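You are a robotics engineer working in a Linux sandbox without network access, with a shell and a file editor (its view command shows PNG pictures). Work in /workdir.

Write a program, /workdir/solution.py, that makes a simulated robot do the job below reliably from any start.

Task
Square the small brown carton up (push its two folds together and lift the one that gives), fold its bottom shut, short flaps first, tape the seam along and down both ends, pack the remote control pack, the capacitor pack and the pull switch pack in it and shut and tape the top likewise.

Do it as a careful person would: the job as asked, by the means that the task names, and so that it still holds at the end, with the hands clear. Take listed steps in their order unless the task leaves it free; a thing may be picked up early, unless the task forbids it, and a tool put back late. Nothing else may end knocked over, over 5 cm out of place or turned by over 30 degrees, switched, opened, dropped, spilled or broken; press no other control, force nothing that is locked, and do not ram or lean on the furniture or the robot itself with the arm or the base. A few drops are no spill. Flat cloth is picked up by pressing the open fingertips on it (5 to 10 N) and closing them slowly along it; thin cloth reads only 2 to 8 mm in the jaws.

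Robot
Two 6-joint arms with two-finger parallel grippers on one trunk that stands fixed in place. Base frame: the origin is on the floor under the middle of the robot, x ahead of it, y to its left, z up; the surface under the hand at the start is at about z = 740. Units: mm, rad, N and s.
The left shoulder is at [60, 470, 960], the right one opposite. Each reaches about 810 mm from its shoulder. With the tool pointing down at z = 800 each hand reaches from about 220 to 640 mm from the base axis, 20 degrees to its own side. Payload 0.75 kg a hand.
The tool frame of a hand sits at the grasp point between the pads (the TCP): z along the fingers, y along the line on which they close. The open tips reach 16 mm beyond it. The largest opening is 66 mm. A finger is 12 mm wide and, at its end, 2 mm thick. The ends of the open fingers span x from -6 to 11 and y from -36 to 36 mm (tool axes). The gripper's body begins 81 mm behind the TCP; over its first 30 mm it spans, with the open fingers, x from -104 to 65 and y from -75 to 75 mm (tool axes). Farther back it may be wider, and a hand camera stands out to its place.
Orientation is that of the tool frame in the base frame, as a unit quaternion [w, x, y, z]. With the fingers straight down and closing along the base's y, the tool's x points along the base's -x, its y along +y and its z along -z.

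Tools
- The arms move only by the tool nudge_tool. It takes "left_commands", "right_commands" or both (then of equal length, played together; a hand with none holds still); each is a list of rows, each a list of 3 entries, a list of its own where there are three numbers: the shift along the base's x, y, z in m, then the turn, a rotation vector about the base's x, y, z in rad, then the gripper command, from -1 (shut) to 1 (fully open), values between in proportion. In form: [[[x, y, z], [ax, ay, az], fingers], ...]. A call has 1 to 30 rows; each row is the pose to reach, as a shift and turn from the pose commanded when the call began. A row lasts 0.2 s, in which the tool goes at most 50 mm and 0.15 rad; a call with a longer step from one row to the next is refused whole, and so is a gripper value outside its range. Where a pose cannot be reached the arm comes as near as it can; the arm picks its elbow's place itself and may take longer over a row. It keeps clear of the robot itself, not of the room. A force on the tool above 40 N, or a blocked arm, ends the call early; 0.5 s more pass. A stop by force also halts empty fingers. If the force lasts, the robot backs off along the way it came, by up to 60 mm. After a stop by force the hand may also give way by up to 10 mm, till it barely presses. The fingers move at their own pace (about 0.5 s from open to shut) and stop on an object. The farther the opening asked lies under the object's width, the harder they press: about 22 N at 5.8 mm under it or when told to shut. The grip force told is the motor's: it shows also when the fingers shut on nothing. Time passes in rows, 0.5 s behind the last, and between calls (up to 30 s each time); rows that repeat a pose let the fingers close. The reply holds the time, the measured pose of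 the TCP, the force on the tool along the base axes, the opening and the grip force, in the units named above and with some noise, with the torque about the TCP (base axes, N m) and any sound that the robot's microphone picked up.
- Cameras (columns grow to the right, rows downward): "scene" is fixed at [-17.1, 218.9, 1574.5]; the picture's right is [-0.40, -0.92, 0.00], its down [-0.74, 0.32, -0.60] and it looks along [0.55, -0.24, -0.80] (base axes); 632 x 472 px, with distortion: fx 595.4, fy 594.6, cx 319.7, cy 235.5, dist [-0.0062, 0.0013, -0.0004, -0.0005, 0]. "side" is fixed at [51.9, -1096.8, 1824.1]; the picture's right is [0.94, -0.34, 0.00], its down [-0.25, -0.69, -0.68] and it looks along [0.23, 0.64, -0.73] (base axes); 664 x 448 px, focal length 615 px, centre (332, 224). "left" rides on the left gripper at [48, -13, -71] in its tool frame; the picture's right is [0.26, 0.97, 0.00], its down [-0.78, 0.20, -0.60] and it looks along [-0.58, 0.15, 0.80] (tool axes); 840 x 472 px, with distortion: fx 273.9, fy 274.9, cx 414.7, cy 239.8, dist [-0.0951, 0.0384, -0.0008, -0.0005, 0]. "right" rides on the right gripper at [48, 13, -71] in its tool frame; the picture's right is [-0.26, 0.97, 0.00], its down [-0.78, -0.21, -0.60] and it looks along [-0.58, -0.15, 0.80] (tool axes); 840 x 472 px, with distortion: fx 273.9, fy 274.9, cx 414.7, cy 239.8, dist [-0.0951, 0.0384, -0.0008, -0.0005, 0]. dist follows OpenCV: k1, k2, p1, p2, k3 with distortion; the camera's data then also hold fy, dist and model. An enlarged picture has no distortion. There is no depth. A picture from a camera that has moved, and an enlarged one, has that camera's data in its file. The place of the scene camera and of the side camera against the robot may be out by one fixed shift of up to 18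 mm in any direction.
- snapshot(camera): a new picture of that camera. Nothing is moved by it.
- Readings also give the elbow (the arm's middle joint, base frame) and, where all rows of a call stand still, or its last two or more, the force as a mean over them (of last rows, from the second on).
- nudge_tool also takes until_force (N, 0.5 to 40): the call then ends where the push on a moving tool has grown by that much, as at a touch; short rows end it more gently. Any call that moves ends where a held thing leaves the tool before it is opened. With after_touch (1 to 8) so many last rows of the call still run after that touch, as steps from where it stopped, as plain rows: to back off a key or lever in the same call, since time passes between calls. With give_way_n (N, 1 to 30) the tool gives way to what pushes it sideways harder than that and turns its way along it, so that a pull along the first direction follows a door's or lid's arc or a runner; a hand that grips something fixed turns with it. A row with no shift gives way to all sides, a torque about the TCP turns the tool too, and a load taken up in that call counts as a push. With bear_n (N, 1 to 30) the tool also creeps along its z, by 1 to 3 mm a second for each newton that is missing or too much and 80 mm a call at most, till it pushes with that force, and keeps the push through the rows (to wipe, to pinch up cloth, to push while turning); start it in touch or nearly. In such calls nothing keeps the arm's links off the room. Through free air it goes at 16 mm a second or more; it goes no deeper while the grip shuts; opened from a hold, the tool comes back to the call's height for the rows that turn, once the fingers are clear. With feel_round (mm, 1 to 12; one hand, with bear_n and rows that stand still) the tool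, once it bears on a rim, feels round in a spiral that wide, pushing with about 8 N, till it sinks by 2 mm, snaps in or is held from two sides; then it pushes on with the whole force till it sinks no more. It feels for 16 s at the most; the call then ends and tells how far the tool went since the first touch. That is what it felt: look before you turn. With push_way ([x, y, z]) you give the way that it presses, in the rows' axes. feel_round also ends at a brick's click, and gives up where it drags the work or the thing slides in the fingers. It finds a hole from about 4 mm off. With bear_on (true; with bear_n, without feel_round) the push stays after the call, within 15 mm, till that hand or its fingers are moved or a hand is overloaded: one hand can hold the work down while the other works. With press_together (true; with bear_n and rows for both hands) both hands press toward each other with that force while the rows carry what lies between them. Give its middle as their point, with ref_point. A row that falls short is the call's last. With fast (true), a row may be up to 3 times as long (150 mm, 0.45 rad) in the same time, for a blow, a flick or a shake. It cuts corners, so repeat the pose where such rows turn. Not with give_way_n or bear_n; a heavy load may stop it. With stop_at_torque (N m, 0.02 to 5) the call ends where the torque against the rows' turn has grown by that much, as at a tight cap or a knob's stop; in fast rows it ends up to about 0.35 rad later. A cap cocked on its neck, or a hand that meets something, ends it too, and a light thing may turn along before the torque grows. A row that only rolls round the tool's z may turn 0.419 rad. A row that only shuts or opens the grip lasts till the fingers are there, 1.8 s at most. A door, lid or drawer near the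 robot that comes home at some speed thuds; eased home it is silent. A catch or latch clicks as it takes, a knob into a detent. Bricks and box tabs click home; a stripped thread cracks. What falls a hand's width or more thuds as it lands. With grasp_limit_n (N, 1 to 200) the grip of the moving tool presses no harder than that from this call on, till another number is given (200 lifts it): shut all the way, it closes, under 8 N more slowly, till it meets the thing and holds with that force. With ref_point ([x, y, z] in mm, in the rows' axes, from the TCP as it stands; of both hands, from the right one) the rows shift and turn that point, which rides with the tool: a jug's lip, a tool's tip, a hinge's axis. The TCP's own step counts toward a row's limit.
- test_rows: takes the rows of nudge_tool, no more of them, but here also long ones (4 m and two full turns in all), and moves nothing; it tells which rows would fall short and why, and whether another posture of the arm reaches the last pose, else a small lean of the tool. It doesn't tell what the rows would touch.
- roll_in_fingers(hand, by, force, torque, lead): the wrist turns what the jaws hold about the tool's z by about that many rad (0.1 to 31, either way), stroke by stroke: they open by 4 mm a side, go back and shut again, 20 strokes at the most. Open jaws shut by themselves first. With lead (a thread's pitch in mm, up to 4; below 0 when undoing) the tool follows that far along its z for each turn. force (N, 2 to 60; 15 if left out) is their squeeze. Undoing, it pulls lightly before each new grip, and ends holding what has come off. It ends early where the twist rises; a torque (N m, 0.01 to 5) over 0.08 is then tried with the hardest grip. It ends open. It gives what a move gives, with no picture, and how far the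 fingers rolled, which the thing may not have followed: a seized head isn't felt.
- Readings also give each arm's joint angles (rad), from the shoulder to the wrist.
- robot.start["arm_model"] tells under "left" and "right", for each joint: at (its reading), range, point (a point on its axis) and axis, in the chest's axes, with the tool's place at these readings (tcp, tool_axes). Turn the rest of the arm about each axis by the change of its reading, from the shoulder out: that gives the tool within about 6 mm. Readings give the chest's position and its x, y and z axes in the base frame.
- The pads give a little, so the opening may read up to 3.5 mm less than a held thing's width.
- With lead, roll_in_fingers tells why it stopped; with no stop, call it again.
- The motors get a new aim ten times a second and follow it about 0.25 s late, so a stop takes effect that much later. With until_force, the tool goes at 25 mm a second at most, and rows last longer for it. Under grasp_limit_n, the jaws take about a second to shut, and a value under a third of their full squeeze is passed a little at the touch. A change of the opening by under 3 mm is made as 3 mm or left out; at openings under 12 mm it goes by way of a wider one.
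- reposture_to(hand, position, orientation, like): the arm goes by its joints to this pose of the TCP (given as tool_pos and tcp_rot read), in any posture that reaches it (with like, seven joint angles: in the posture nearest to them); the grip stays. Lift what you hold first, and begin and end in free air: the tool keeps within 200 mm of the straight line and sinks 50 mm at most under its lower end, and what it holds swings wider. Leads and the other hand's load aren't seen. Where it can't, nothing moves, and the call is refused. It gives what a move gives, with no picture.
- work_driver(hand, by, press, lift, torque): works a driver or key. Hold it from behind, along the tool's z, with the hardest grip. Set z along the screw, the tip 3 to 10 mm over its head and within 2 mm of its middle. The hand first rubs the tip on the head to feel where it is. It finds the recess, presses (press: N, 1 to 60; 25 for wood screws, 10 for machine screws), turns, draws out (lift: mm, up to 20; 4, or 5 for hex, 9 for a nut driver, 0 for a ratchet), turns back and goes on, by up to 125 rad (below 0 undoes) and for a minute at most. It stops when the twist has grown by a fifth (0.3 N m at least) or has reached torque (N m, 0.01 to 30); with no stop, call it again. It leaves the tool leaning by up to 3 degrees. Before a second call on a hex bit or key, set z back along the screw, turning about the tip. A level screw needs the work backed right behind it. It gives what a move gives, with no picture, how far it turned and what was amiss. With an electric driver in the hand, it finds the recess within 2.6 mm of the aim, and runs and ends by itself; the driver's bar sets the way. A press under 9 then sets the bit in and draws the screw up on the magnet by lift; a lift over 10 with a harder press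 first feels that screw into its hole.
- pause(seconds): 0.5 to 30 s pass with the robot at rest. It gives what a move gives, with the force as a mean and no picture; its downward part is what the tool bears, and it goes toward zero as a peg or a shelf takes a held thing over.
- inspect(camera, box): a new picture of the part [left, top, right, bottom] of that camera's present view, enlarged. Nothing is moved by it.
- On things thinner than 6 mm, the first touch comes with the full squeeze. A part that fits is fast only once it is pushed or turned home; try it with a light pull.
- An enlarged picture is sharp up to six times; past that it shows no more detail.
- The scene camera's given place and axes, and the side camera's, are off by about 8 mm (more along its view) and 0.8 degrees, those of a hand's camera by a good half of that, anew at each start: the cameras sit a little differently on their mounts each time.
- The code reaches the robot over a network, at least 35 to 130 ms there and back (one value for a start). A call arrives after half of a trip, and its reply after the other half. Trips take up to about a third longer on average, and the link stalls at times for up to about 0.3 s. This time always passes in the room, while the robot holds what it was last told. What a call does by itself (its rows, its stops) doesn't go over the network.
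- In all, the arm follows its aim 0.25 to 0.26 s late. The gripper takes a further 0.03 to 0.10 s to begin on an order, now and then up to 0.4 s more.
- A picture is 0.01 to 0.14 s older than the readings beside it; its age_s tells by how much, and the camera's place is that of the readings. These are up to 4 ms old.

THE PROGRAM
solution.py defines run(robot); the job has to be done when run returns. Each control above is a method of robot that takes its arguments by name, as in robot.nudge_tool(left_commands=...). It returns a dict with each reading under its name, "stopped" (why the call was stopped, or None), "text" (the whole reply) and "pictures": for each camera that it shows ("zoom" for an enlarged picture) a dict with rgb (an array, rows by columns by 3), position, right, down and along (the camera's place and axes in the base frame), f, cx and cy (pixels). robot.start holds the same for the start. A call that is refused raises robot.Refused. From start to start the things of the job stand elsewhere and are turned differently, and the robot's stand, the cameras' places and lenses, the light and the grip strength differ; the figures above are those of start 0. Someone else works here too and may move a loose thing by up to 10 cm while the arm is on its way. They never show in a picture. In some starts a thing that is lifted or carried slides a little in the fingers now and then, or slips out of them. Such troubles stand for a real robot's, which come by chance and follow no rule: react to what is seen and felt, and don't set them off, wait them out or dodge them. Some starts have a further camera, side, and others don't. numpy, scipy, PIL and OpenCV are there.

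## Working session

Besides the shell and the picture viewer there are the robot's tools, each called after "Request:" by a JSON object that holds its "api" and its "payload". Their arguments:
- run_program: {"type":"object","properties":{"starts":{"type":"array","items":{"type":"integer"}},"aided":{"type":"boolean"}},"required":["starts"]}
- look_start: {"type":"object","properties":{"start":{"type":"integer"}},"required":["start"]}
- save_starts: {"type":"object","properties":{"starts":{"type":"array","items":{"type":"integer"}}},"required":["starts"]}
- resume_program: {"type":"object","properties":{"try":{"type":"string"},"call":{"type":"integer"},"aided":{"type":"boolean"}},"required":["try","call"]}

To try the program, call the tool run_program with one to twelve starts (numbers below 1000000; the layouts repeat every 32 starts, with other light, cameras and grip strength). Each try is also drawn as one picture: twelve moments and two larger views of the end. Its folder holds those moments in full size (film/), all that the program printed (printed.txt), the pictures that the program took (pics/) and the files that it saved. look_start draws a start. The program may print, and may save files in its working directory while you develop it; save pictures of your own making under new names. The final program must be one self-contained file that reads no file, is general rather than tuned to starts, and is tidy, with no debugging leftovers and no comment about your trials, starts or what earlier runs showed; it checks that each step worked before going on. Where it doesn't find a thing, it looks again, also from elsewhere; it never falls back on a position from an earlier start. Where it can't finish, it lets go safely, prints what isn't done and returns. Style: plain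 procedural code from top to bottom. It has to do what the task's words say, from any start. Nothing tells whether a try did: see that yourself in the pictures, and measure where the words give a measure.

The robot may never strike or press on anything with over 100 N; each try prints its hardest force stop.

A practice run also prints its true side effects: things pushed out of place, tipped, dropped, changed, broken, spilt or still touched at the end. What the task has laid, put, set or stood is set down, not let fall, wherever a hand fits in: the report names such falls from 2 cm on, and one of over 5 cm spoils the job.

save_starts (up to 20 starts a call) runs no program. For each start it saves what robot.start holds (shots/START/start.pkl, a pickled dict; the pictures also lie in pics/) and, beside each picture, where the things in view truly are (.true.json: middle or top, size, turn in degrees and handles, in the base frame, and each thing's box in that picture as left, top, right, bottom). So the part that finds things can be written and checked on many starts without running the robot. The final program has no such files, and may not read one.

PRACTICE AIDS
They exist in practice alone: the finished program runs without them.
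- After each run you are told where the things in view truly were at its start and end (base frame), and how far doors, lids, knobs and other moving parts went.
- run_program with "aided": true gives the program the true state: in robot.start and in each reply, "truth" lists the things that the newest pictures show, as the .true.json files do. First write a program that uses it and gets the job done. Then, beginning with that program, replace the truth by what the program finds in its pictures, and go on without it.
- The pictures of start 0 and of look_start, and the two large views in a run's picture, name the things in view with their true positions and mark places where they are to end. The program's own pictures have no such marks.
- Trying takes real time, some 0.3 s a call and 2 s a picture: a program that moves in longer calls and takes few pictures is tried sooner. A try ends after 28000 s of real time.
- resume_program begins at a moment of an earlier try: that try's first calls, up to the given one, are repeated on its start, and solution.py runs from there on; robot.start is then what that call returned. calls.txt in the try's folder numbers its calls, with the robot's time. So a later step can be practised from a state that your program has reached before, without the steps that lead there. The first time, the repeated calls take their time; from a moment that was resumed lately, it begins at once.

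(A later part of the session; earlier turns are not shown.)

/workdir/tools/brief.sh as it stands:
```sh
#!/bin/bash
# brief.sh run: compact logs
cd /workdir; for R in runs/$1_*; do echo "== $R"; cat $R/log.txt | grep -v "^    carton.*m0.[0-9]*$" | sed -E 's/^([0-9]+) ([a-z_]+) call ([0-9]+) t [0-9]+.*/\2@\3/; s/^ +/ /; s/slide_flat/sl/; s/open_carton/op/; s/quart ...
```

```bash
cd /workdir; cat src/dev0.py src/dev1.py src/x3.py
```

```text
# ---- dev hooks (not in the final program)
import builtins, pickle, time, copy
LOG = open('log.txt', 'w')
def print(*a, **k): builtins.print(' '.join(str(x) for x in a).replace(', ', ' '), file=LOG, flush=True)
DEV = dict(n=0, T={}, seen=[], pics=[], clock=0, t0=time.time())
def _short(n): return n.replace('small brown carton', 'c').replace(' flap', '')
def _truth(r):
    if 'truth' in r:
        for t in r['truth']: DEV['T'][_short(t['name'])] = t
        DEV['seen'] = [_short(t['name']) for t in r['truth']]
    if 'clock' in r: DEV['clock'] = r['clock']
_call = call
def call(name, **k):
    r = _call(name, **k); DEV['n'] += 1; _truth(r)
    if r.get('stopped'): print('   STOP', DEV['n'], str(r['stopped'])[:100])
    for l in r['text'].split('\n'):
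        if l.startswith('heard') and l.replace('rip', '').replace('snap', '').strip(', ') != 'heard:': print('   ', DEV['n'], l)
    if name in ('snapshot', 'inspect'):
        pic = next(iter(r['pictures'].values()))
        DEV['pics'].append(dict(n=DEV['n'], cam=k['camera'], meta={a: b for a, b in pic.items() if a != 'rgb'}, arms=copy.deepcopy(ARM), T=dict(DEV['T']), seen=DEV['seen'], tag=DEV.get('tag'), step=DEV.get('step'), gauge=DEV.get('gauge'), state=copy.deepcopy({a: b for a, b in STATE.items() if a not in ('robot', 'views', 'troubles')})))
    return r
def dump(): pickle.dump(DEV['pics'], open('pics.pkl', 'wb'))
def mark(name):
    pickle.dump((ARM, {k: v for k, v in STATE.items() if k != 'robot'}, {k: v for k, v in DEV.items() if k != 'pics'}), open(name + '.pkl', 'wb')); dump()
    print('MARK', name, 'call', DEV['n'], 't', round(DEV['clock']), 'real', round(time.time() - DEV['t0']))
def resume(robot, f):
    a, s, d = pickle.load(open('/workdir/runs/' + f, 'rb'))
    for h in HANDS: ARM[h].update(a[h])
    STATE.update(s, robot=robot); DEV.update(d, t0=time.time())
    if 'left_tool_pos' in robot.start: take_readings(robot.start)
def f0(v): return np.round(np.asarray(v, float)).astype(int).tolist()
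def f1(v): return np.round(np.asarray(v, float), 1).tolist()
# ---- dev: truth logs, marks at each step, truth as a fallback for vision
def _c(n): return V(*DEV['T'][n]['centre'])
def true_carton(T=None, seen=None, gauge=None):
    T = T or DEV['T']; c = lambda n: V(*T[n]['centre'])
    try: a, b, f, k = c('c left wall'), c('c right wall'), c('c'), c('c back wall')
    except KeyError: return None
    mid = (a + b + f + k) / 4; t = a - b; t *= np.sign(t[1] + .3*t[0]); yaw = np.degrees(np.arctan2(t[1], t[0])); v = k - f
    w = V(*T['c left wall']['axis']); standing = abs(w[2]) > .7
    if standing: sq = (np.degrees(np.arctan2(v[1], v[0])) - yaw) % 180
    else: sq = np.degrees(np.arctan2(abs(v[2]), -np.sign(v[2]) * v @ unit(t)))
    if not standing and abs(v[2]) < 20: sq = T['c left wall']['now']
    up = Z if standing else -np.cross(unit(t), Z); ends = {}
    for e in ('top', 'bottom'):
        fl = {n: T[n] for n in T if n.startswith('c ') and n.endswith(e)}
        ends[bool((np.mean([V(*x['pivot']) for x in fl.values()], 0) - mid) @ up > 0)] = fl
    if len(ends) < 2: return None
    other = np.mean([x['now'] for x in ends[False].values()])
    m = carton_at(*mid[:2], yaw, sq, (0,)*4, standing, 90 if other > 45 else 0); hinge = m['shape'][0][0::3]
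    flaps = [0]*4
    for n, x in ends[True].items(): flaps[norm(hinge - c({'left': 'c left wall', 'right': 'c right wall', 'front': 'c', 'back': 'c back wall'}[n.split()[1]]), axis=1).argmin()] = x['now']
    g = DEV.get('gauge', O) if gauge is None else gauge
    out = carton_like(m, np.r_[mid[:2] + g[:2], yaw + g[2], sq, flaps]); out['dz'] = mid[2] - m['middle'][2]; out['other'] = [round(x['now']) for x in ends[False].values()]
    return out
def true_thing(name):
    t = DEV['T'].get('red tape gun' if name == GUN else name)
    return None if t is None else np.r_[V(*t['centre'][:2], t['yaw']) + DEV.get('gauge', O), 0]
def true_gun():
    t = DEV['T']['red tape gun']; s = ARM['left']; c = V(*t['centre']); d = V(*t['handles'][0]) - c
    R0 = s['R'] @ gun_in_hand(40, O)[1]
    def res(w):
        R = rotvec(w) @ R0
        return np.r_[R @ V(-93.6, -16.5, 0) - d, 2*(np.degrees(np.arccos(np.clip(R[2, 2], -1, 1))) - t['tilt']), 80*np.cross(R[:, 0], heading(t['yaw']))[2], .5*w]
    R = rotvec(least_squares(res, V(.01, .01, .01)).x) @ R0
    return s['R'].T @ (c + DEV.get('gauge', O) * (1, 1, 0) - s['p']), s['R'].T @ R
def gun_words(m, g): return 'beta %.0f pry %.1f lean %.1f tcp %s roller %s' % (np.degrees(np.arctan2(g[2, 0], -g[2, 2])), np.degrees(np.arcsin(g[1, 0])), np.degrees(np.arcsin(g[1, 2])), f1(-g.T @ m), f0(m + g @ ROLLER))
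_survey = survey
def survey():
    ok = _survey()
    if ok and DEV['T']:
        t = true_carton(gauge=O) or STATE['carton']; DEV['gauge'] = STATE['carton']['fit'][:3] - t['fit'][:3]
        print('survey', f0(STATE['carton']['fit'][:3]), 'gauge', f1(DEV['gauge']), 'edge', STATE['edge'], *[f0(wrap(p - true_thing(n), 180)) for n, p in STATE['things'].items() if true_thing(n) is not None])
    return ok
_see_carton, _fit_carton = see_carton, fit_carton
TRUST = False
def fit_carton(views, guesses):
    c, met = _fit_carton(views, guesses); DEV['met'] = met
    if met <= .6: print('    poor look', f0(c['fit']), round(met, 2))
    return c, met
def see_carton(hands=HANDS):
    new = bool(STATE['guesses']); DEV['tag'] = 'carton'; c = _see_carton(hands); DEV['tag'] = None
    if new:
        t = true_carton() if DEV['T'] else None
        print('    carton', f0(c['fit']), 'm%.2f' % DEV['met'], *(['| off', f0(c['fit'] - t['fit']), 'dz', round(t['dz'])] if t and (np.any(np.abs(c['fit'] - t['fit']) > V(5, 5, 3, 4, 9, 9, 9, 9)) or abs(t['dz']) > 4) else []))
    return c
_see_gun = see_gun_in_hand
def see_gun_in_hand():
    DEV['tag'] = 'gun'; _see_gun(); DEV['tag'] = None
    m, g = STATE['gun']; t = true_gun() if 'red tape gun' in DEV['seen'] else None
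    print('    gun', round(np.degrees(np.arctan2(g[2, 0], -g[2, 2]))), f0(-g.T @ m), *(['off', f0((m + g @ ROLLER - t[0] - t[1] @ ROLLER) @ g)] if t else []))
_taped_points = taped_points
def taped_points(views, carton, points):
    r = _taped_points(views, carton, points)
    if len(points) > 5: print('    seam', r.sum())
    else: print('    end', '+-'[int((points[0] - carton['middle']) @ carton['along'] < 0)], ''.join('.#'[int(x)] for x in _taped_points(views, carton, points[0] + (7 - np.arange(14) * 5)[:, None] * Z)))
    return r
_shows_pack = shows_pack
def shows_pack(view, carton, name):
    r = _shows_pack(view, carton, name); t = DEV['T'].get(name)
    print('    in carton', r, *([f0((V(*t['centre']) - carton['middle']) @ rz(carton['yaw']))] if t else [])); return r
TRACE = open('trace.txt', 'w'); _call1 = call
def call(name, **k):
    import sys
    r = _call1(name, **k); f = sys._getframe(1); where = ''
    while f and not where:
        if f.f_code.co_name == DEV.get('step'): where = '%s+%d' % (f.f_code.co_name[:12], f.f_lineno - f.f_code.co_firstlineno)
        f = f.f_back
    if where and name != 'snapshot':
        t = true_carton() if DEV['T'] else None; s = '%d %d %s' % (DEV['n'], DEV['clock'], where)
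        for h in HANDS:
            if h + '_commands' in k or k.get('hand') == h or name == 'pause': s += ' %s%s F%s w%.0f' % (h[0], f0(ARM[h]['p']), f0(ARM[h]['force']), ARM[h]['opening'])
        if t: s += ' c%s z%d' % (f0(t['fit']), round(t['middle'][2] + t['dz']))
        if 'gun' in STATE and 'red tape gun' in DEV['seen'] and t:
            m, g = true_gun(); s += ' rol%s b%.0f' % (f0((ARM['left']['p'] + ARM['left']['R'] @ (m + g @ ROLLER) - t['middle']) @ rz(t['yaw'])), np.degrees(np.arctan2(g[2, 0], -g[2, 2])))
        s += ' '.join(l[6:] for l in r['text'].split('\n') if l.startswith('heard'))
        builtins.print(s.replace(', ', ' '), file=TRACE, flush=True)
    return r
def _wrap(name):
    f = globals()[name]
    def g(*a, **k):
        DEV['k'] = DEV.get('k', 0) + 1; n = '%02d' % DEV['k']
        pickle.dump((ARM, {k: v for k, v in STATE.items() if k not in ('robot', 'troubles')}, {k: v for k, v in DEV.items() if k != 'pics'}), open(n + '.pkl', 'wb'))
        print(n, name, 'call', DEV['n'], 't', round(DEV['clock']), *[f0(x) if isinstance(x, np.ndarray) else x for x in a if isinstance(x, (np.ndarray, str, int))])
        DEV['step'] = name
        try: return f(*a, **k)
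        finally: dump()
    globals()[name] = g
for _n in 'slide_flat open_carton quarter_turn shove drag fold_short_flaps spread_long_flaps fold_long_flaps take_gun run_tape put_gun_back pack back_off'.split(): _wrap(_n)
_run = run
def run_from(robot, f, first, last=6, before=None):
    resume(robot, f); STATE['troubles'] = RuntimeError, robot.Refused; DEV['k'] -= 1
    try:
        if before: before()
        for what, step in JOB[first:last]: step()
    except STATE['troubles'] as e: print('Stopped:', e); back_off()
    for h in HANDS: park(h)
def run(robot):
    import traceback
    try: main(robot)
    except Exception: print(traceback.format_exc())
    print('END call', DEV['n'], 't', round(DEV['clock']), 'real', round(time.time() - DEV['t0'])); dump()
def main(robot): _run(robot)
FAR_ASIDES = 8, -18, 4
def main(robot):
    resume(robot, '071_start0/08.pkl'); STATE['troubles'] = RuntimeError, robot.Refused
    c = STATE['carton']; run_tape(c, c); put_gun_back(); print(is_taped(see_carton()))
```

```bash
cd /workdir; for s in 25 6 19 2; do echo "=== $s"; W=6000 tools/brief.sh 077 | grep -A1 "077_start$s\$" | tail -1 | cut -c1-3500; done
```

```text
=== 25
survey [378 39 89] gauge [0.4 -1.0 -0.8] edge 192 [4 -1 0 0] [-1 -2 -1 0] [-3 -4 -1 0] [-3 -3 0 0] sl@38 op@53 op@75 q@95 drag@112 sh@130 lo@146 tk@159  gun 48 [-53 -17 -15] off [4 -1 2] tp@175  gun 48 [-54 -17 -13] off [5 4 0] pb@194  seam 11  end + #######.......  end - ###########... shove@210 q@219 q@236 drag@253 sp@270 drag@286 pack@303  in carton True [24 -26 -30] pack@325  STOP 334 stopped in row 5 (right hand): the held thing left the tool; the commanded pose is now the measured   STOP 335 stopped (right hand): the held thing left the tool; the commanded pose is now the measured one While trying to pack the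 capacitor pack: an arm was stopped: stopped in row 5 (right hand): the held thing left the tool; the commanded pose is now the measured one back_off@336  in carton False [-250 -260 -33]  in carton False [-250 -260 -33] pack@355  in carton True [58 34 -26] pack@378  in carton True [-32 36 -28] drag@397 sh@414 lo@431 tk@445  gun 48 [-52 -17 -13] off [5 -2 2] tp@461  gun 48 [-57 -17 -11] off [2 0 12] pb@479  seam 11  end + ............##  end - ############## lo@495 tk@508  gun 48 [-53 -17 -15] off [3 -3 2] tp@523  gun 48 [-53 -17 -14] off [6 1 1] pb@545  seam 11  end + ............##  end - ############## lo@561 tk@574  gun 48 [-53 -17 -15] off [4 -2 -5] tp@589  gun 49 [-60 -17 -12] off [6 3 3] pb@611  seam 11  end + ............##  end - ############## lo@627 tk@640  gun 48 [-51 -17 -12] off [4 -3 2] tp@656  gun 48 [-51 -17 -12] off [6 2 -1] pb@678  seam 11  end + ............##  end - ############## lo@694 tk@707  gun 48 [-53 -17 -15] off [4 -3 -2] tp@722  gun 48 [-54 -17 -14] off [6 2 -4] pb@744  seam 11  end + ............##  end - ############## lo@760 tk@773  gun 49 [-52 -17 -14] off [5 -4 -2] tp@789  gun 48 [-55 -17 -12] off [5 2 -1] pb@810  seam 11  end + ............##  end - ############## Stopped: could not tape the seam. Not done: shut and tape its top. back_off@826 END call 834 t 1647 real 2027 
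=== 6
survey [293 -65 72] gauge [0.0 0.0 0.0] edge 243 [-7 -1 1 0] [-4 3 2 0] [0 1 2 0] [-3 -1 0 0] sl@42 op@57 q@79 drag@95 sh@112 lo@129  carton [335 27 42 90 84 90 90 90] m0.79 | off [-6 0 1 1 -7 -1 -1 -1] dz 0 tk@142  gun 49 [-53 -17 -13] off [2 3 -10] tp@158  gun 48 [-56 -17 -16] off [1 5 3] pb@179  seam 11  end + ..............  end - ########...... lo@195 tk@208  gun 49 [-53 -17 -14] off [2 1 -5] tp@223  gun 49 [-53 -17 -13] off [4 7 -1] pb@245  seam 11  end + ..............  end - ############.. lo@261 tk@274 While trying to tape the seam: the tape gun does not hang in the hand as it should back_off@290 pb@295  seam 11  end + ..............  end - ############.. lo@313 tk@326  gun 48 [-52 -17 -13] off [-2 0 4] tp@342  gun 49 [-52 -17 -12] off [0 5 8] pb@364  STOP 366 stopped in row 5 (left hand): the held thing left the tool; the commanded pose is now the measured o  366 heard: thud While trying to tape the seam: an arm was stopped: stopped in row 5 (left hand): the held thing left the tool; the commanded pose is now the measured one back_off@368  seam 11  end + ..............  end - ############.. lo@383  carton [352 19 37 90 88 90 87 90] m0.77 | off [-5 -1 2 0 -2 0 -3 0] dz 0 tk@396 While trying to tape the seam: the tape gun is not to be seen back_off@408  seam 11  end + ..............  end - ############.. lo@422 tk@435 While trying to tape the seam: the tape gun is not to be seen back_off@447  seam 11  end + ..............  end - ############.. Stopped: could not tape the seam. Not done: shut and tape its bottom turn it over pack the three packs shut and tape its top. back_off@461 END call 469 t 886 real 973 
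=== 19
survey [399 8 60] gauge [4.3 3.1 -0.2] edge 243 [0 0 1 0] [-2 -3 0 0] [0 -1 0 0] [-1 -1 -1 0] sl@38 op@53 q@74 drag@91 sh@108 lo@125 tk@138  gun 48 [-54 -17 -13] off [1 2 -7] tp@154  gun 48 [-53 -17 -13] off [5 5 -1] pb@176  seam 11  end + ..............  end - ###########... lo@193 tk@206  gun 48 [-54 -17 -12] off [1 3 -1] tp@222  gun 48 [-53 -17 -13] off [4 4 -3] pb@244  seam 11  end + ..............  end - ###########... lo@261 tk@274  gun 48 [-54 -17 -13] off [1 4 -1] tp@290  gun 48 [-53 -17 -13] off [4 5 -2] pb@312  seam 11  end + ..............  end - ###########... lo@329 tk@342  gun 48 [-54 -17 -13] off [1 3 -3] tp@358  STOP 359 stopped in row 6 (left hand): the held thing left the tool; the commanded pose is now the measured o  359 heard: thud While trying to tape the seam: an arm was stopped: stopped in row 6 (left hand): the held thing left the tool; the commanded pose is now the measured one back_off@361  373 heard: thud  seam 11  end + ..............  end - ###########... lo@376 tk@389 While trying to tape the seam: the tape gun is not to be seen back_off@401  seam 11  end + ..............  end - ###########... lo@415 tk@428 While trying to tape the seam: the tape gun is not to be seen back_off@440  seam 11  end + ..............  end - ###########... Stopped: could not tape the seam. Not done: shut and tape its bottom turn it over pack the three packs shut and tape its top. back_off@454 END call 462 t 868 real 972 
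=== 2
survey [390 -46 88] gauge [-0.1 -0.1 0.9] edge 189 [-3 0 0 0] [0 2 -1 0] [4 2 0 0] [-2 -19 -59 0] sl@38 op@53 op@75  carton [375 -147 87 94 -3 1 2 2] m0.85 | off [-3 -8 0 15 -3 1 2 2] dz 2 q@95 drag@112 While trying to move the carton: the left arm cannot reach [ 378.  -19. 1029.] back_off@116 drag@128 While trying to move the carton: the left arm cannot reach [ 381.  -23. 1025.] back_off@132 drag@144 While trying to move the carton: the left arm cannot reach [ 378.  -20. 1029.] back_off@148 drag@160 While trying to move the carton: the left arm cannot reach [ 381.  -23. 1025.] back_off@164 Stopped: could not move the carton. Not done: shut and tape its bottom turn it over pack the three packs shut and tape its top. back_off@176 END call 184 t 326 real 301 
```

```bash
cd /workdir; for s in 0 23 25; do echo "=== 077 $s"; grep run_tape runs/077_start$s/trace.txt | sed -E 's/ c\[[^]]*\] z[0-9]+//; s/run_tape//' | head -38 | cut -c1-150; done
```

```text
=== 077 0
176 360 +21 l[218 -97 1129] F[-1 10 -7] w22 rol[-145 4 68] b46
178 362 +25 l[211 -103 1068] F[0 0 -2] w22 rol[-143 1 9] b47
179 363 +26 l[211 -103 1067] F[0 1 -2] w22 rol[-142 4 8] b47
180 364 +29 l[232 -89 1060] F[-2 -14 -3] w23 r[382 44 933] F[6 5 15] w66 rol[-130 5 -2] b46
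181 366 +30 l[234 -89 1112] F[-5 6 -8] w23 r[382 44 932] F[9 8 16] w66 rol[-129 -1 50] b46 rip
182 368 +36 l[239 -87 1144] F[-2 9 -8] w22 r[381 45 932] F[-1 -3 13] w66 rol[-103 -4 85] b47
183 371 +37 l[269 -53 1128] F[1 -7 8] w22 rol[-74 0 66] b46 rip
184 374 +38 r[471 -22 1023] F[0 0 -4] w66 rol[-74 2 66] b46
185 380 +39 l[430 94 1121] F[-5 2 5] w22 rol[56 5 68] b46 rip rip rip rip
186 382 +39 l[454 116 1117] F[-5 1 1] w22 rol[79 2 68] b47 rip
187 386 +40 r[284 -54 934] F[1 1 26] w66 rol[79 1 68] b47
188 389 +42 l[527 178 1066] F[-7 1 0] w22 rol[102 0 69] b47 rip
189 392 +43 l[531 169 1056] F[1 0 0] w22 r[283 -53 934] F[-8 -10 19] w66 rol[90 -3 68] b47
190 395 +44 l[532 166 1026] F[2 0 5] w24 r[283 -53 934] F[-8 -10 18] w66 rol[73 11 71] b40 rip rip
191 397 +47 l[507 145 1049] F[8 -3 4] w24 r[283 -52 934] F[-9 -12 18] w65 rol[57 25 73] b36
192 399 +47 l[495 135 1061] F[8 -2 5] w25 r[283 -52 934] F[-9 -13 18] w65 rol[52 28 73] b35
193 400 +47 l[480 122 1072] F[6 -3 5] w25 r[283 -52 934] F[-9 -11 19] w65 rol[45 31 73] b34
194 401 +47 l[465 109 1080] F[7 -3 7] w25 r[283 -52 934] F[-9 -11 18] w65 rol[36 39 74] b31
195 404 +48 l[525 171 1130] F[-8 3 -7] w22 rol[195 29 76] b37 snap
196 405 +49 r[284 -51 960] F[0 1 -4] w66 rol[194 28 77] b37
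197 406 +50 l[527 222 1191] F[-8 3 -10] w22 r[284 -101 1021] F[3 6 0] w66 rol[230 66 136] b36
242 493 +21 l[217 -97 1129] F[-2 8 -8] w22 rol[-145 5 70] b46
244 495 +25 l[211 -103 1067] F[0 0 -2] w22 rol[-143 0 9] b47
245 496 +29 l[233 -88 1059] F[-2 -12 -4] w23 r[374 52 933] F[8 9 15] w65 rol[-130 10 -1] b45
246 498 +30 l[234 -88 1112] F[-6 5 -8] w23 r[374 51 933] F[8 9 16] w65 rol[-129 6 51] b46 rip
247 500 +36 l[239 -85 1144] F[-1 9 -9] w22 r[373 51 932] F[-4 -4 14] w66 rol[-108 5 85] b46
248 502 +37 l[270 -52 1129] F[1 -8 7] w22 rol[-78 6 66] b45 rip
249 505 +38 r[470 -20 1022] F[2 2 -2] w65 rol[-75 5 67] b45 rip
250 512 +39 l[432 96 1121] F[-3 1 4] w22 rol[64 7 68] b45 rip rip rip rip
251 514 +39 l[455 116 1117] F[-4 2 0] w22 rol[82 6 68] b45 rip
252 518 +40 r[283 -52 934] F[-1 -1 28] w65 rol[83 6 68] b46
253 521 +42 l[528 174 1068] F[-7 1 0] w22 rol[102 3 70] b45 rip
254 524 +43 l[537 162 1060] F[1 1 0] w22 r[283 -51 934] F[-9 -10 18] w65 rol[94 -7 69] b46
255 527 +44 l[537 160 1028] F[1 0 7] w23 r[284 -51 934] F[-8 -10 18] w65 rol[73 7 72] b40 rip
256 529 +47 l[511 138 1049] F[8 -3 3] w24 r[283 -50 934] F[-9 -11 18] w65 rol[60 26 72] b35 rip
257 530 +47 l[498 128 1062] F[7 -3 5] w24 r[283 -50 934] F[-9 -12 19] w65 rol[52 26 74] b34
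258 532 +47 l[485 116 1074] F[8 -3 6] w24 r[283 -50 934] F[-8 -10 19] w65 rol[46 28 73] b33
259 533 +47 l[469 103 1081] F[5 -1 5] w25 r[283 -50 934] F[-9 -10 18] w65 rol[39 35 73] b31
=== 077 23
156 320 +21 l[195 -115 1127] F[-1 12 -9] w22 rol[-144 -5 65] b50
158 322 +25 l[187 -120 1065] F[2 -6 -1] w22 rol[-138 -6 6] b51
159 323 +26 l[186 -121 1063] F[1 -12 -2] w22 rol[-142 -4 3] b50
160 324 +29 l[209 -106 1063] F[-2 -11 -3] w23 r[367 17 933] F[9 8 15] w66 rol[-129 -7 0] b50
161 327 +30 l[210 -104 1116] F[-4 7 -8] w23 r[365 16 932] F[7 5 15] w66 rol[-129 -6 52] b50 rip
162 328 +36 l[216 -102 1148] F[-1 12 -10] w22 r[364 18 932] F[1 1 13] w66 rol[-96 -11 87] b50 rip
163 331 +37 l[250 -71 1130] F[1 -10 6] w22 rol[-70 -9 66] b50 rip
164 334 +38 r[454 -58 1024] F[0 0 -4] w66 rol[-71 -7 66] b50
165 341 +39 l[420 66 1125] F[-5 3 2] w22 rol[66 -6 68] b49 rip rip rip rip
166 342 +39 l[445 85 1121] F[-7 2 0] w22 rol[84 -6 68] b49 rip
167 346 +40 r[266 -79 934] F[-1 1 27] w66 rol[84 -7 68] b48
168 350 +42 l[520 141 1071] F[-8 1 -1] w22 rol[102 -8 69] b49 rip
169 353 +43 l[533 142 1059] F[3 1 -2] w22 r[266 -78 934] F[-8 -10 19] w65 rol[123 -13 47] b49
170 356 +44 l[534 142 1019] F[4 2 -1] w22 r[266 -78 934] F[-8 -10 19] w65 rol[126 -14 4] b48
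171 358 +47 l[509 120 1037] F[11 -2 -5] w23 r[266 -77 934] F[-9 -10 18] w65 rol[125 -12 -1] b48 snap
172 360 +48 l[518 135 1134] F[-8 4 -8] w23 rol[192 -17 74] b50
173 361 +49 r[266 -75 961] F[0 1 -4] w66 rol[191 -17 74] b50
174 362 +50 l[518 186 1185] F[1 0 -6] w23 r[268 -126 1020] F[2 3 -1] w66 rol[224 25 124] b50
221 454 +21 l[193 -115 1125] F[-1 10 -8] w22 rol[-146 -1 68] b48
223 456 +25 l[187 -122 1062] F[1 -3 -2] w22 rol[-141 -3 9] b48
224 457 +26 l[187 -121 1058] F[1 -11 -2] w22 rol[-143 0 4] b48
225 458 +29 l[208 -106 1059] F[-2 -13 -3] w23 r[364 19 932] F[7 7 15] w66 rol[-131 3 2] b47 rip
226 461 +30 l[210 -105 1109] F[-5 8 -8] w23 r[364 19 932] F[8 7 16] w66 rol[-129 -4 51] b48 rip
227 462 +36 l[217 -103 1140] F[-2 11 -9] w22 r[364 19 932] F[0 -1 13] w66 rol[-100 -5 86] b48 rip
228 465 +37 l[249 -74 1124] F[1 -9 7] w22 rol[-73 -3 66] b48 rip
229 468 +38 r[454 -60 1023] F[2 0 -3] w66 rol[-71 -3 66] b48
230 474 +39 l[426 65 1120] F[-5 3 2] w22 rol[73 -3 68] b47 rip rip rip rip rip
231 476 +39 l[444 79 1116] F[-4 2 2] w22 rol[82 -4 68] b47
232 480 +40 r[266 -77 934] F[1 0 20] w66 rol[84 -4 68] b47
233 484 +42 l[522 132 1067] F[-9 2 1] w22 rol[102 -7 68] b46 rip
234 487 +43 l[529 117 1058] F[-1 2 0] w22 r[266 -76 934] F[-7 -8 17] w65 rol[91 -16 69] b46
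235 490 +44 l[529 115 1029] F[2 -2 6] w24 r[266 -76 934] F[-7 -9 16] w65 rol[71 -12 70] b43 rip
236 492 +47 l[502 96 1050] F[8 -4 4] w24 r[266 -76 934] F[-9 -9 17] w65 rol[55 7 71] b38
237 493 +47 l[488 87 1064] F[8 -4 5] w25 r[266 -76 933] F[-9 -8 17] w65 rol[51 11 71] b37 rip
238 494 +47 l[473 76 1075] F[6 -3 7] w25 r[266 -76 933] F[-9 -8 17] w65 rol[43 14 73] b36
239 496 +47 l[458 65 1085] F[6 -4 8] w25 r[266 -76 933] F[-9 -8 18] w65 rol[38 18 72] b34
240 498 +48 l[525 123 1126] F[-7 3 -7] w22 rol[197 1 71] b41 snap
241 500 +49 r[266 -74 962] F[0 0 -4] w66 rol[195 1 71] b41
=== 077 25
176 364 +21 l[213 -98 1126] F[-2 9 -8] w22 rol[-147 -1 70] b47
178 366 +25 l[205 -103 1061] F[2 -9 -1] w22 rol[-145 4 7] b47
179 367 +26 l[208 -102 1062] F[2 -11 -2] w22 rol[-140 -2 8] b47
180 368 +29 l[223 -90 1063] F[-3 -12 -4] w22 r[379 44 933] F[8 8 16] w65 rol[-130 5 7] b46 rip
181 371 +30 l[231 -86 1116] F[-4 3 -5] w22 r[379 44 933] F[8 7 17] w65 rol[-121 -2 61] b46 rip
182 372 +36 l[236 -83 1146] F[-2 10 -9] w22 r[378 45 933] F[-1 -3 14] w65 rol[-108 -5 90] b47
183 375 +37 l[270 -53 1124] F[2 -8 4] w22 rol[-77 2 66] b47 rip
184 378 +38 r[470 -34 1023] F[3 2 -2] w66 rol[-76 1 66] b47
185 384 +39 l[438 87 1121] F[-6 2 -1] w22 rol[71 -2 67] b47 rip rip rip rip
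186 386 +39 l[461 106 1117] F[-7 3 -2] w22 rol[86 -1 68] b47
187 390 +40 r[282 -55 934] F[0 1 27] w66 rol[86 -2 68] b47
188 394 +42 l[536 161 1071] F[-8 1 0] w22 rol[106 -5 69] b47 rip
189 397 +43 l[551 164 1058] F[5 3 -2] w22 r[282 -54 934] F[-9 -9 21] w66 rol[126 -7 49] b45 rip
190 400 +44 l[551 163 1019] F[4 2 -1] w22 r[282 -54 934] F[-9 -9 22] w66 rol[124 -5 13] b45 rip
191 402 +47 l[529 145 1036] F[12 1 -6] w22 r[282 -54 934] F[-9 -10 21] w66 rol[128 -4 6] b44 snap
192 404 +48 l[534 154 1133] F[-9 2 -8] w22 rol[186 -8 81] b44
193 405 +49 r[282 -52 961] F[0 1 -3] w66 rol[186 -7 81] b44
194 406 +50 l[529 206 1190] F[1 0 -7] w22 r[282 -104 1020] F[4 5 -1] w66 rol[213 39 137] b44
462 889 +21 l[214 -102 1053] F[0 6 -5] w22 rol[-151 -15 64] b49
464 891 +25 l[208 -104 996] F[0 0 -2] w22 rol[-148 -15 9] b50
465 892 +26 l[207 -103 991] F[2 -8 -3] w22 rol[-146 -14 4] b49
466 893 +29 l[221 -89 987] F[-2 -13 -4] w22 r[386 43 859] F[6 5 15] w65 rol[-130 -11 -1] b50 rip
467 895 +30 l[225 -91 1032] F[-3 -6 -9] w22 r[385 43 859] F[7 5 17] w66 rol[-129 -14 43] b50 snap rip
468 897 +36 l[234 -87 1064] F[1 -2 -8] w22 r[385 43 859] F[-2 -6 15] w66 rol[-110 -16 76] b50
469 900 +37 l[266 -53 1057] F[1 -7 5] w22 rol[-84 -13 66] b49 rip
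470 902 +38 r[468 -27 946] F[5 4 -2] w66 rol[-83 -12 66] b49
471 909 +39 l[430 91 1051] F[-6 3 4] w22 rol[56 -7 68] b49 rip rip rip rip
472 910 +39 l[453 112 1045] F[-4 1 3] w22 rol[71 -8 67] b49
473 915 +40 r[280 -53 860] F[0 0 24] w66 rol[71 -8 68] b49
474 918 +42 l[526 172 995] F[-7 1 1] w22 rol[94 -7 69] b49 rip rip
475 921 +43 l[533 164 987] F[-6 1 -2] w22 r[281 -53 861] F[-6 -8 18] w66 rol[87 -12 69] b49
476 924 +44 l[535 162 958] F[2 1 8] w23 r[281 -53 860] F[-7 -9 18] w66 rol[66 -18 69] b49 rip
477 927 +48 l[525 167 1058] F[-2 0 -6] w22 rol[168 -12 76] b50
478 928 +49 r[283 -51 889] F[1 0 -3] w66 rol[170 -11 76] b49
479 930 +50 l[528 218 1113] F[2 -1 -8] w22 r[283 -103 948] F[3 5 0] w66 rol[203 27 131] b50 snap
524 1018 +21 l[217 -98 1053] F[-2 8 -6] w22 rol[-148 -2 71] b47
526 1019 +25 l[211 -103 993] F[0 0 -1] w22 rol[-145 -3 13] b47
527 1020 +26 l[211 -103 991] F[0 1 -2] w22 rol[-145 -3 10] b47
```

```bash
cd /workdir; for r in 071_start17 071_start19 071_start25 071_start0 ; do echo "=== $r"; grep run_tape runs/$r/trace.txt | sed -E 's/ c\[[^]]*\] z[0-9]+//; s/run_tape//' | head -20 | tail -13| cut -c1-150; done; sed -n '/^def run_tape/,/^def is_taped/p' runs/071_start0/solution.py
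```

```text
=== 071_start17
164 320 +27 l[238 -83 1144] F[-2 9 -9] w22 r[382 46 933] F[-2 -2 13] w66 rol[-104 -10 91] b48
165 322 +28 l[287 -39 1124] F[2 -7 4] w22 rol[-68 -3 67] b48 rip
166 325 +29 r[477 -30 1026] F[1 0 -4] w66 rol[-69 -2 67] b48
167 332 +30 l[454 104 1116] F[-5 2 0] w22 rol[79 -5 68] b48 rip rip rip rip
168 333 +30 l[459 109 1115] F[-5 2 -1] w22 rol[86 -5 68] b48
169 337 +31 r[288 -55 934] F[0 0 20] w66 rol[86 -5 68] b48
170 341 +33 l[538 177 1062] F[-5 1 -6] w22 rol[125 -1 52] b47 rip
171 344 +34 l[539 171 1050] F[5 4 -1] w23 r[288 -54 934] F[-9 -10 18] w65 rol[122 -1 39] b47 rip
172 347 +34 l[538 171 1018] F[4 4 -2] w23 r[288 -54 934] F[-9 -9 17] w65 rol[123 -1 7] b47 rip rip
173 348 +34 l[517 153 1034] F[12 -1 -5] w23 r[288 -54 934] F[-5 -3 20] w65 rol[126 0 1] b47 snap
174 350 +35 l[527 166 1130] F[-9 3 -8] w23 rol[190 -6 77] b48
175 352 +36 r[290 -52 965] F[1 2 -4] w66 rol[190 -7 77] b48
176 353 +37 l[526 217 1190] F[-8 2 -10] w23 r[289 -103 1024] F[3 4 -1] w66 rol[221 33 136] b48
=== 071_start19
169 334 +27 l[240 -84 1153] F[-2 10 -10] w22 r[380 48 932] F[-5 -5 14] w66 rol[-100 -1 91] b47
170 337 +28 l[287 -38 1133] F[2 -8 5] w22 rol[-64 1 66] b47 rip
171 340 +29 r[472 -20 1023] F[1 0 -3] w66 rol[-66 0 66] b47
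172 346 +30 l[449 114 1125] F[-7 2 0] w22 rol[83 0 67] b47 rip rip rip rip rip
173 347 +30 l[455 120 1124] F[-6 4 1] w22 rol[88 0 68] b47 rip
174 351 +31 r[284 -53 934] F[-1 -1 24] w66 rol[88 0 68] b47
175 355 +33 l[531 190 1065] F[-7 0 -5] w22 rol[125 4 47] b47
176 359 +34 l[533 185 1058] F[4 4 0] w23 r[284 -52 934] F[-10 -12 18] w66 rol[126 5 38] b45 rip
177 361 +34 l[534 185 1026] F[5 4 -2] w23 r[284 -52 934] F[-9 -10 18] w66 rol[125 6 7] b45 rip
178 363 +34 l[513 167 1044] F[12 0 -5] w23 r[284 -51 934] F[-5 -5 20] w66 rol[126 5 4] b45 snap
179 365 +35 l[521 180 1140] F[-8 3 -8] w23 rol[194 -1 76] b47
180 367 +36 r[286 -52 961] F[0 0 -4] w66 rol[192 -1 76] b47
181 368 +37 l[521 231 1197] F[-8 2 -9] w23 r[284 -103 1018] F[1 2 -1] w66 rol[226 38 134] b47
=== 071_start25
166 330 +27 l[239 -86 1147] F[-2 11 -9] w22 r[379 44 933] F[-6 -7 12] w66 rol[-108 -8 92] b46
167 333 +28 l[286 -42 1125] F[3 -9 4] w22 rol[-74 -4 67] b47 rip
168 336 +29 r[470 -25 1022] F[1 1 -2] w66 rol[-72 -4 67] b47
169 343 +30 l[452 107 1117] F[-4 2 -1] w22 rol[84 -1 68] b47 rip rip rip rip rip
170 344 +30 l[457 111 1116] F[-6 2 -3] w22 rol[84 0 68] b47
171 348 +31 r[284 -54 935] F[0 1 23] w66 rol[86 -1 68] b47
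172 352 +33 l[533 180 1062] F[-7 2 -5] w22 rol[126 6 50] b47 rip
173 355 +34 l[535 174 1053] F[4 4 -1] w23 r[284 -53 935] F[-9 -12 18] w66 rol[126 9 41] b44 rip
174 358 +34 l[535 174 1021] F[4 3 0] w23 r[284 -53 935] F[-10 -13 18] w66 rol[125 9 9] b44 rip rip
175 360 +34 l[515 157 1039] F[11 0 -6] w23 r[284 -53 935] F[-6 -5 19] w66 rol[127 9 7] b44 snap
176 362 +35 l[523 170 1134] F[-8 2 -8] w23 rol[191 8 80] b44
177 363 +36 r[284 -52 961] F[1 0 -3] w66 rol[191 8 80] b44
178 364 +37 l[524 220 1192] F[-8 2 -10] w23 r[285 -101 1020] F[4 6 1] w66 rol[224 47 137] b44
=== 071_start0
174 336 +29 r[472 -22 1023] F[0 1 -2] w66 rol[-68 4 67] b46
175 343 +30 l[449 109 1121] F[-6 2 -1] w22 rol[83 2 67] b46 rip rip rip rip rip
176 343 +30 l[454 114 1120] F[-5 2 0] w22 rol[87 2 68] b46
177 348 +31 r[285 -54 934] F[-1 0 24] w65 rol[88 2 68] b46
178 351 +33 l[529 186 1062] F[-8 2 -5] w22 rol[128 8 46] b46 rip
179 355 +34 l[528 176 1053] F[3 3 -1] w23 r[286 -53 934] F[-10 -12 19] w65 rol[128 21 34] b39
180 357 +34 l[528 176 1020] F[4 3 -1] w23 r[286 -52 934] F[-9 -11 18] w65 rol[128 22 3] b39
181 359 +34 l[509 159 1040] F[11 -2 -5] w24 r[286 -52 934] F[-4 -4 19] w65 rol[130 23 3] b39 snap
182 361 +35 l[518 175 1136] F[-7 2 -6] w23 rol[192 10 77] b43
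183 363 +36 r[285 -51 962] F[0 1 -3] w66 rol[191 9 78] b43
184 364 +37 l[520 225 1191] F[-5 1 -8] w23 r[287 -103 1022] F[3 6 1] w66 rol[228 45 133] b43
230 450 +11 l[211 -106 1139] F[0 10 -9] w22 rol[-148 3 78] b46
232 452 +14 l[212 -107 1070] F[0 -13 -3] w22 rol[-144 3 11] b47
def run_tape(carton, held):
    """Rolls the tape up the near end, along the seam and down the far end, and cuts it there.

    `held` is the carton as it stood when the right hand took over its flaps.
    """
    def roller(along, up, forward_by, push=0, press=0):
        return (*gun_pose(c + t * along + Z * up, t, forward_by), None, t * push - Z * press)

    def roll(*stations, **options):
        go('left', *[roller(*station) for station in stations], **{'step': 8, **options})
    c, t, k = carton['middle'], carton['along'], carton['across']
    go('left', gun_pose(V(260, 230, 980), heading(50), 0), gun_pose(V(*(c - t * 160 + k * 130)[:2], 950), t, 0),
       roller(-150, 75, 0))
    see_gun_in_hand()
    roll((-145, 14, 0), step=20)
    settle('left')
    expect(carton, altered(carton, LONG_FLAPS, 50))
    STATE['heard'] = ''
    for push in (6, 7.5, 9):
        both(*[(roller(*station), holding_pose(held, 0, 20, back)) for station, back in
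               (((-128, 14, 0), 0), ((-127, 14, 0, push), push - 1))], step=8, dwell=1)
        both(*[(roller(-127, up, 0, push + 1), holding_pose(held, 0, 20, push - 1)) for up in (35, 55)], step=8, dwell=2)
        if 'rip' in STATE['heard']:
            break
        both(*[(roller(-140, up, 0), holding_pose(held, 0, 20)) for up in (50, 14)], step=12)
    else:
        raise RuntimeError('the tape did not stick')
    both((roller(-127, 70, 0, 5), holding_pose(held, 0, 20, 3)), (roller(-125, 82, 0, 3), holding_pose(held, 0, 20)), step=8)
    roll((-108, 80, 3, 1), (-104, 68, 5, 1, 5), (-80, 66, 8, 2, 7))
    go('right', holding_pose(held, 25), pressing_pose(carton, 80, -120, 90, turned=25, by=42), step=15)
    roll((-40, 66, 12, 2, 6), (0, 66, 15, 2, 6), (40, 66, 20, 2, 6), (75, 66, 30, 2, 6))
    go('right', pressing_pose(carton, 60, -140, 90, turned=25, by=42), pressing_pose(carton, -70, -120, 60, by=30),
       *[pressing_pose(carton, -80, -20, up, press) for up, press in ((25, 0), (0, 0), (0, 20))], step=20)
    roll((96, 66, 48, 2, 6), (110, 66, 55, 0, 7))
    lay_far_end(carton, roller)
    roll((160, 30, 30), (170, 80, 30), step=15)
    go('right', pressing_pose(carton, -80, -20, 0), pressing_pose(carton, -80, -20, 25), step=12)
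    withdraw(60, 50)


def lay_far_end(carton, roller):
    def roll(*stations, **options):
        both(*[(roller(*station), pressing_pose(carton, -80, -20, 0, 20, -.8 * station[3])) for station in stations], **options)
    push = 9
    roll(*[(112 + 13 * sind(a), 52 + 13 * cosd(a), 55, -push * sind(a) ** 2, push * cosd(a)) for a in (20, 40, 60, 75, 90)],
         (125, 46, 55, -push), step=2.5, dwell=1)
    roll((125, 14, 55, -push), step=4, dwell=1)
    for forward_by in (44, 38, 32, 26):
        if 'snap' not in STATE['heard']:
            roll((125, 14, forward_by, -7), step=8, dwell=1)


def is_taped(carton):
```

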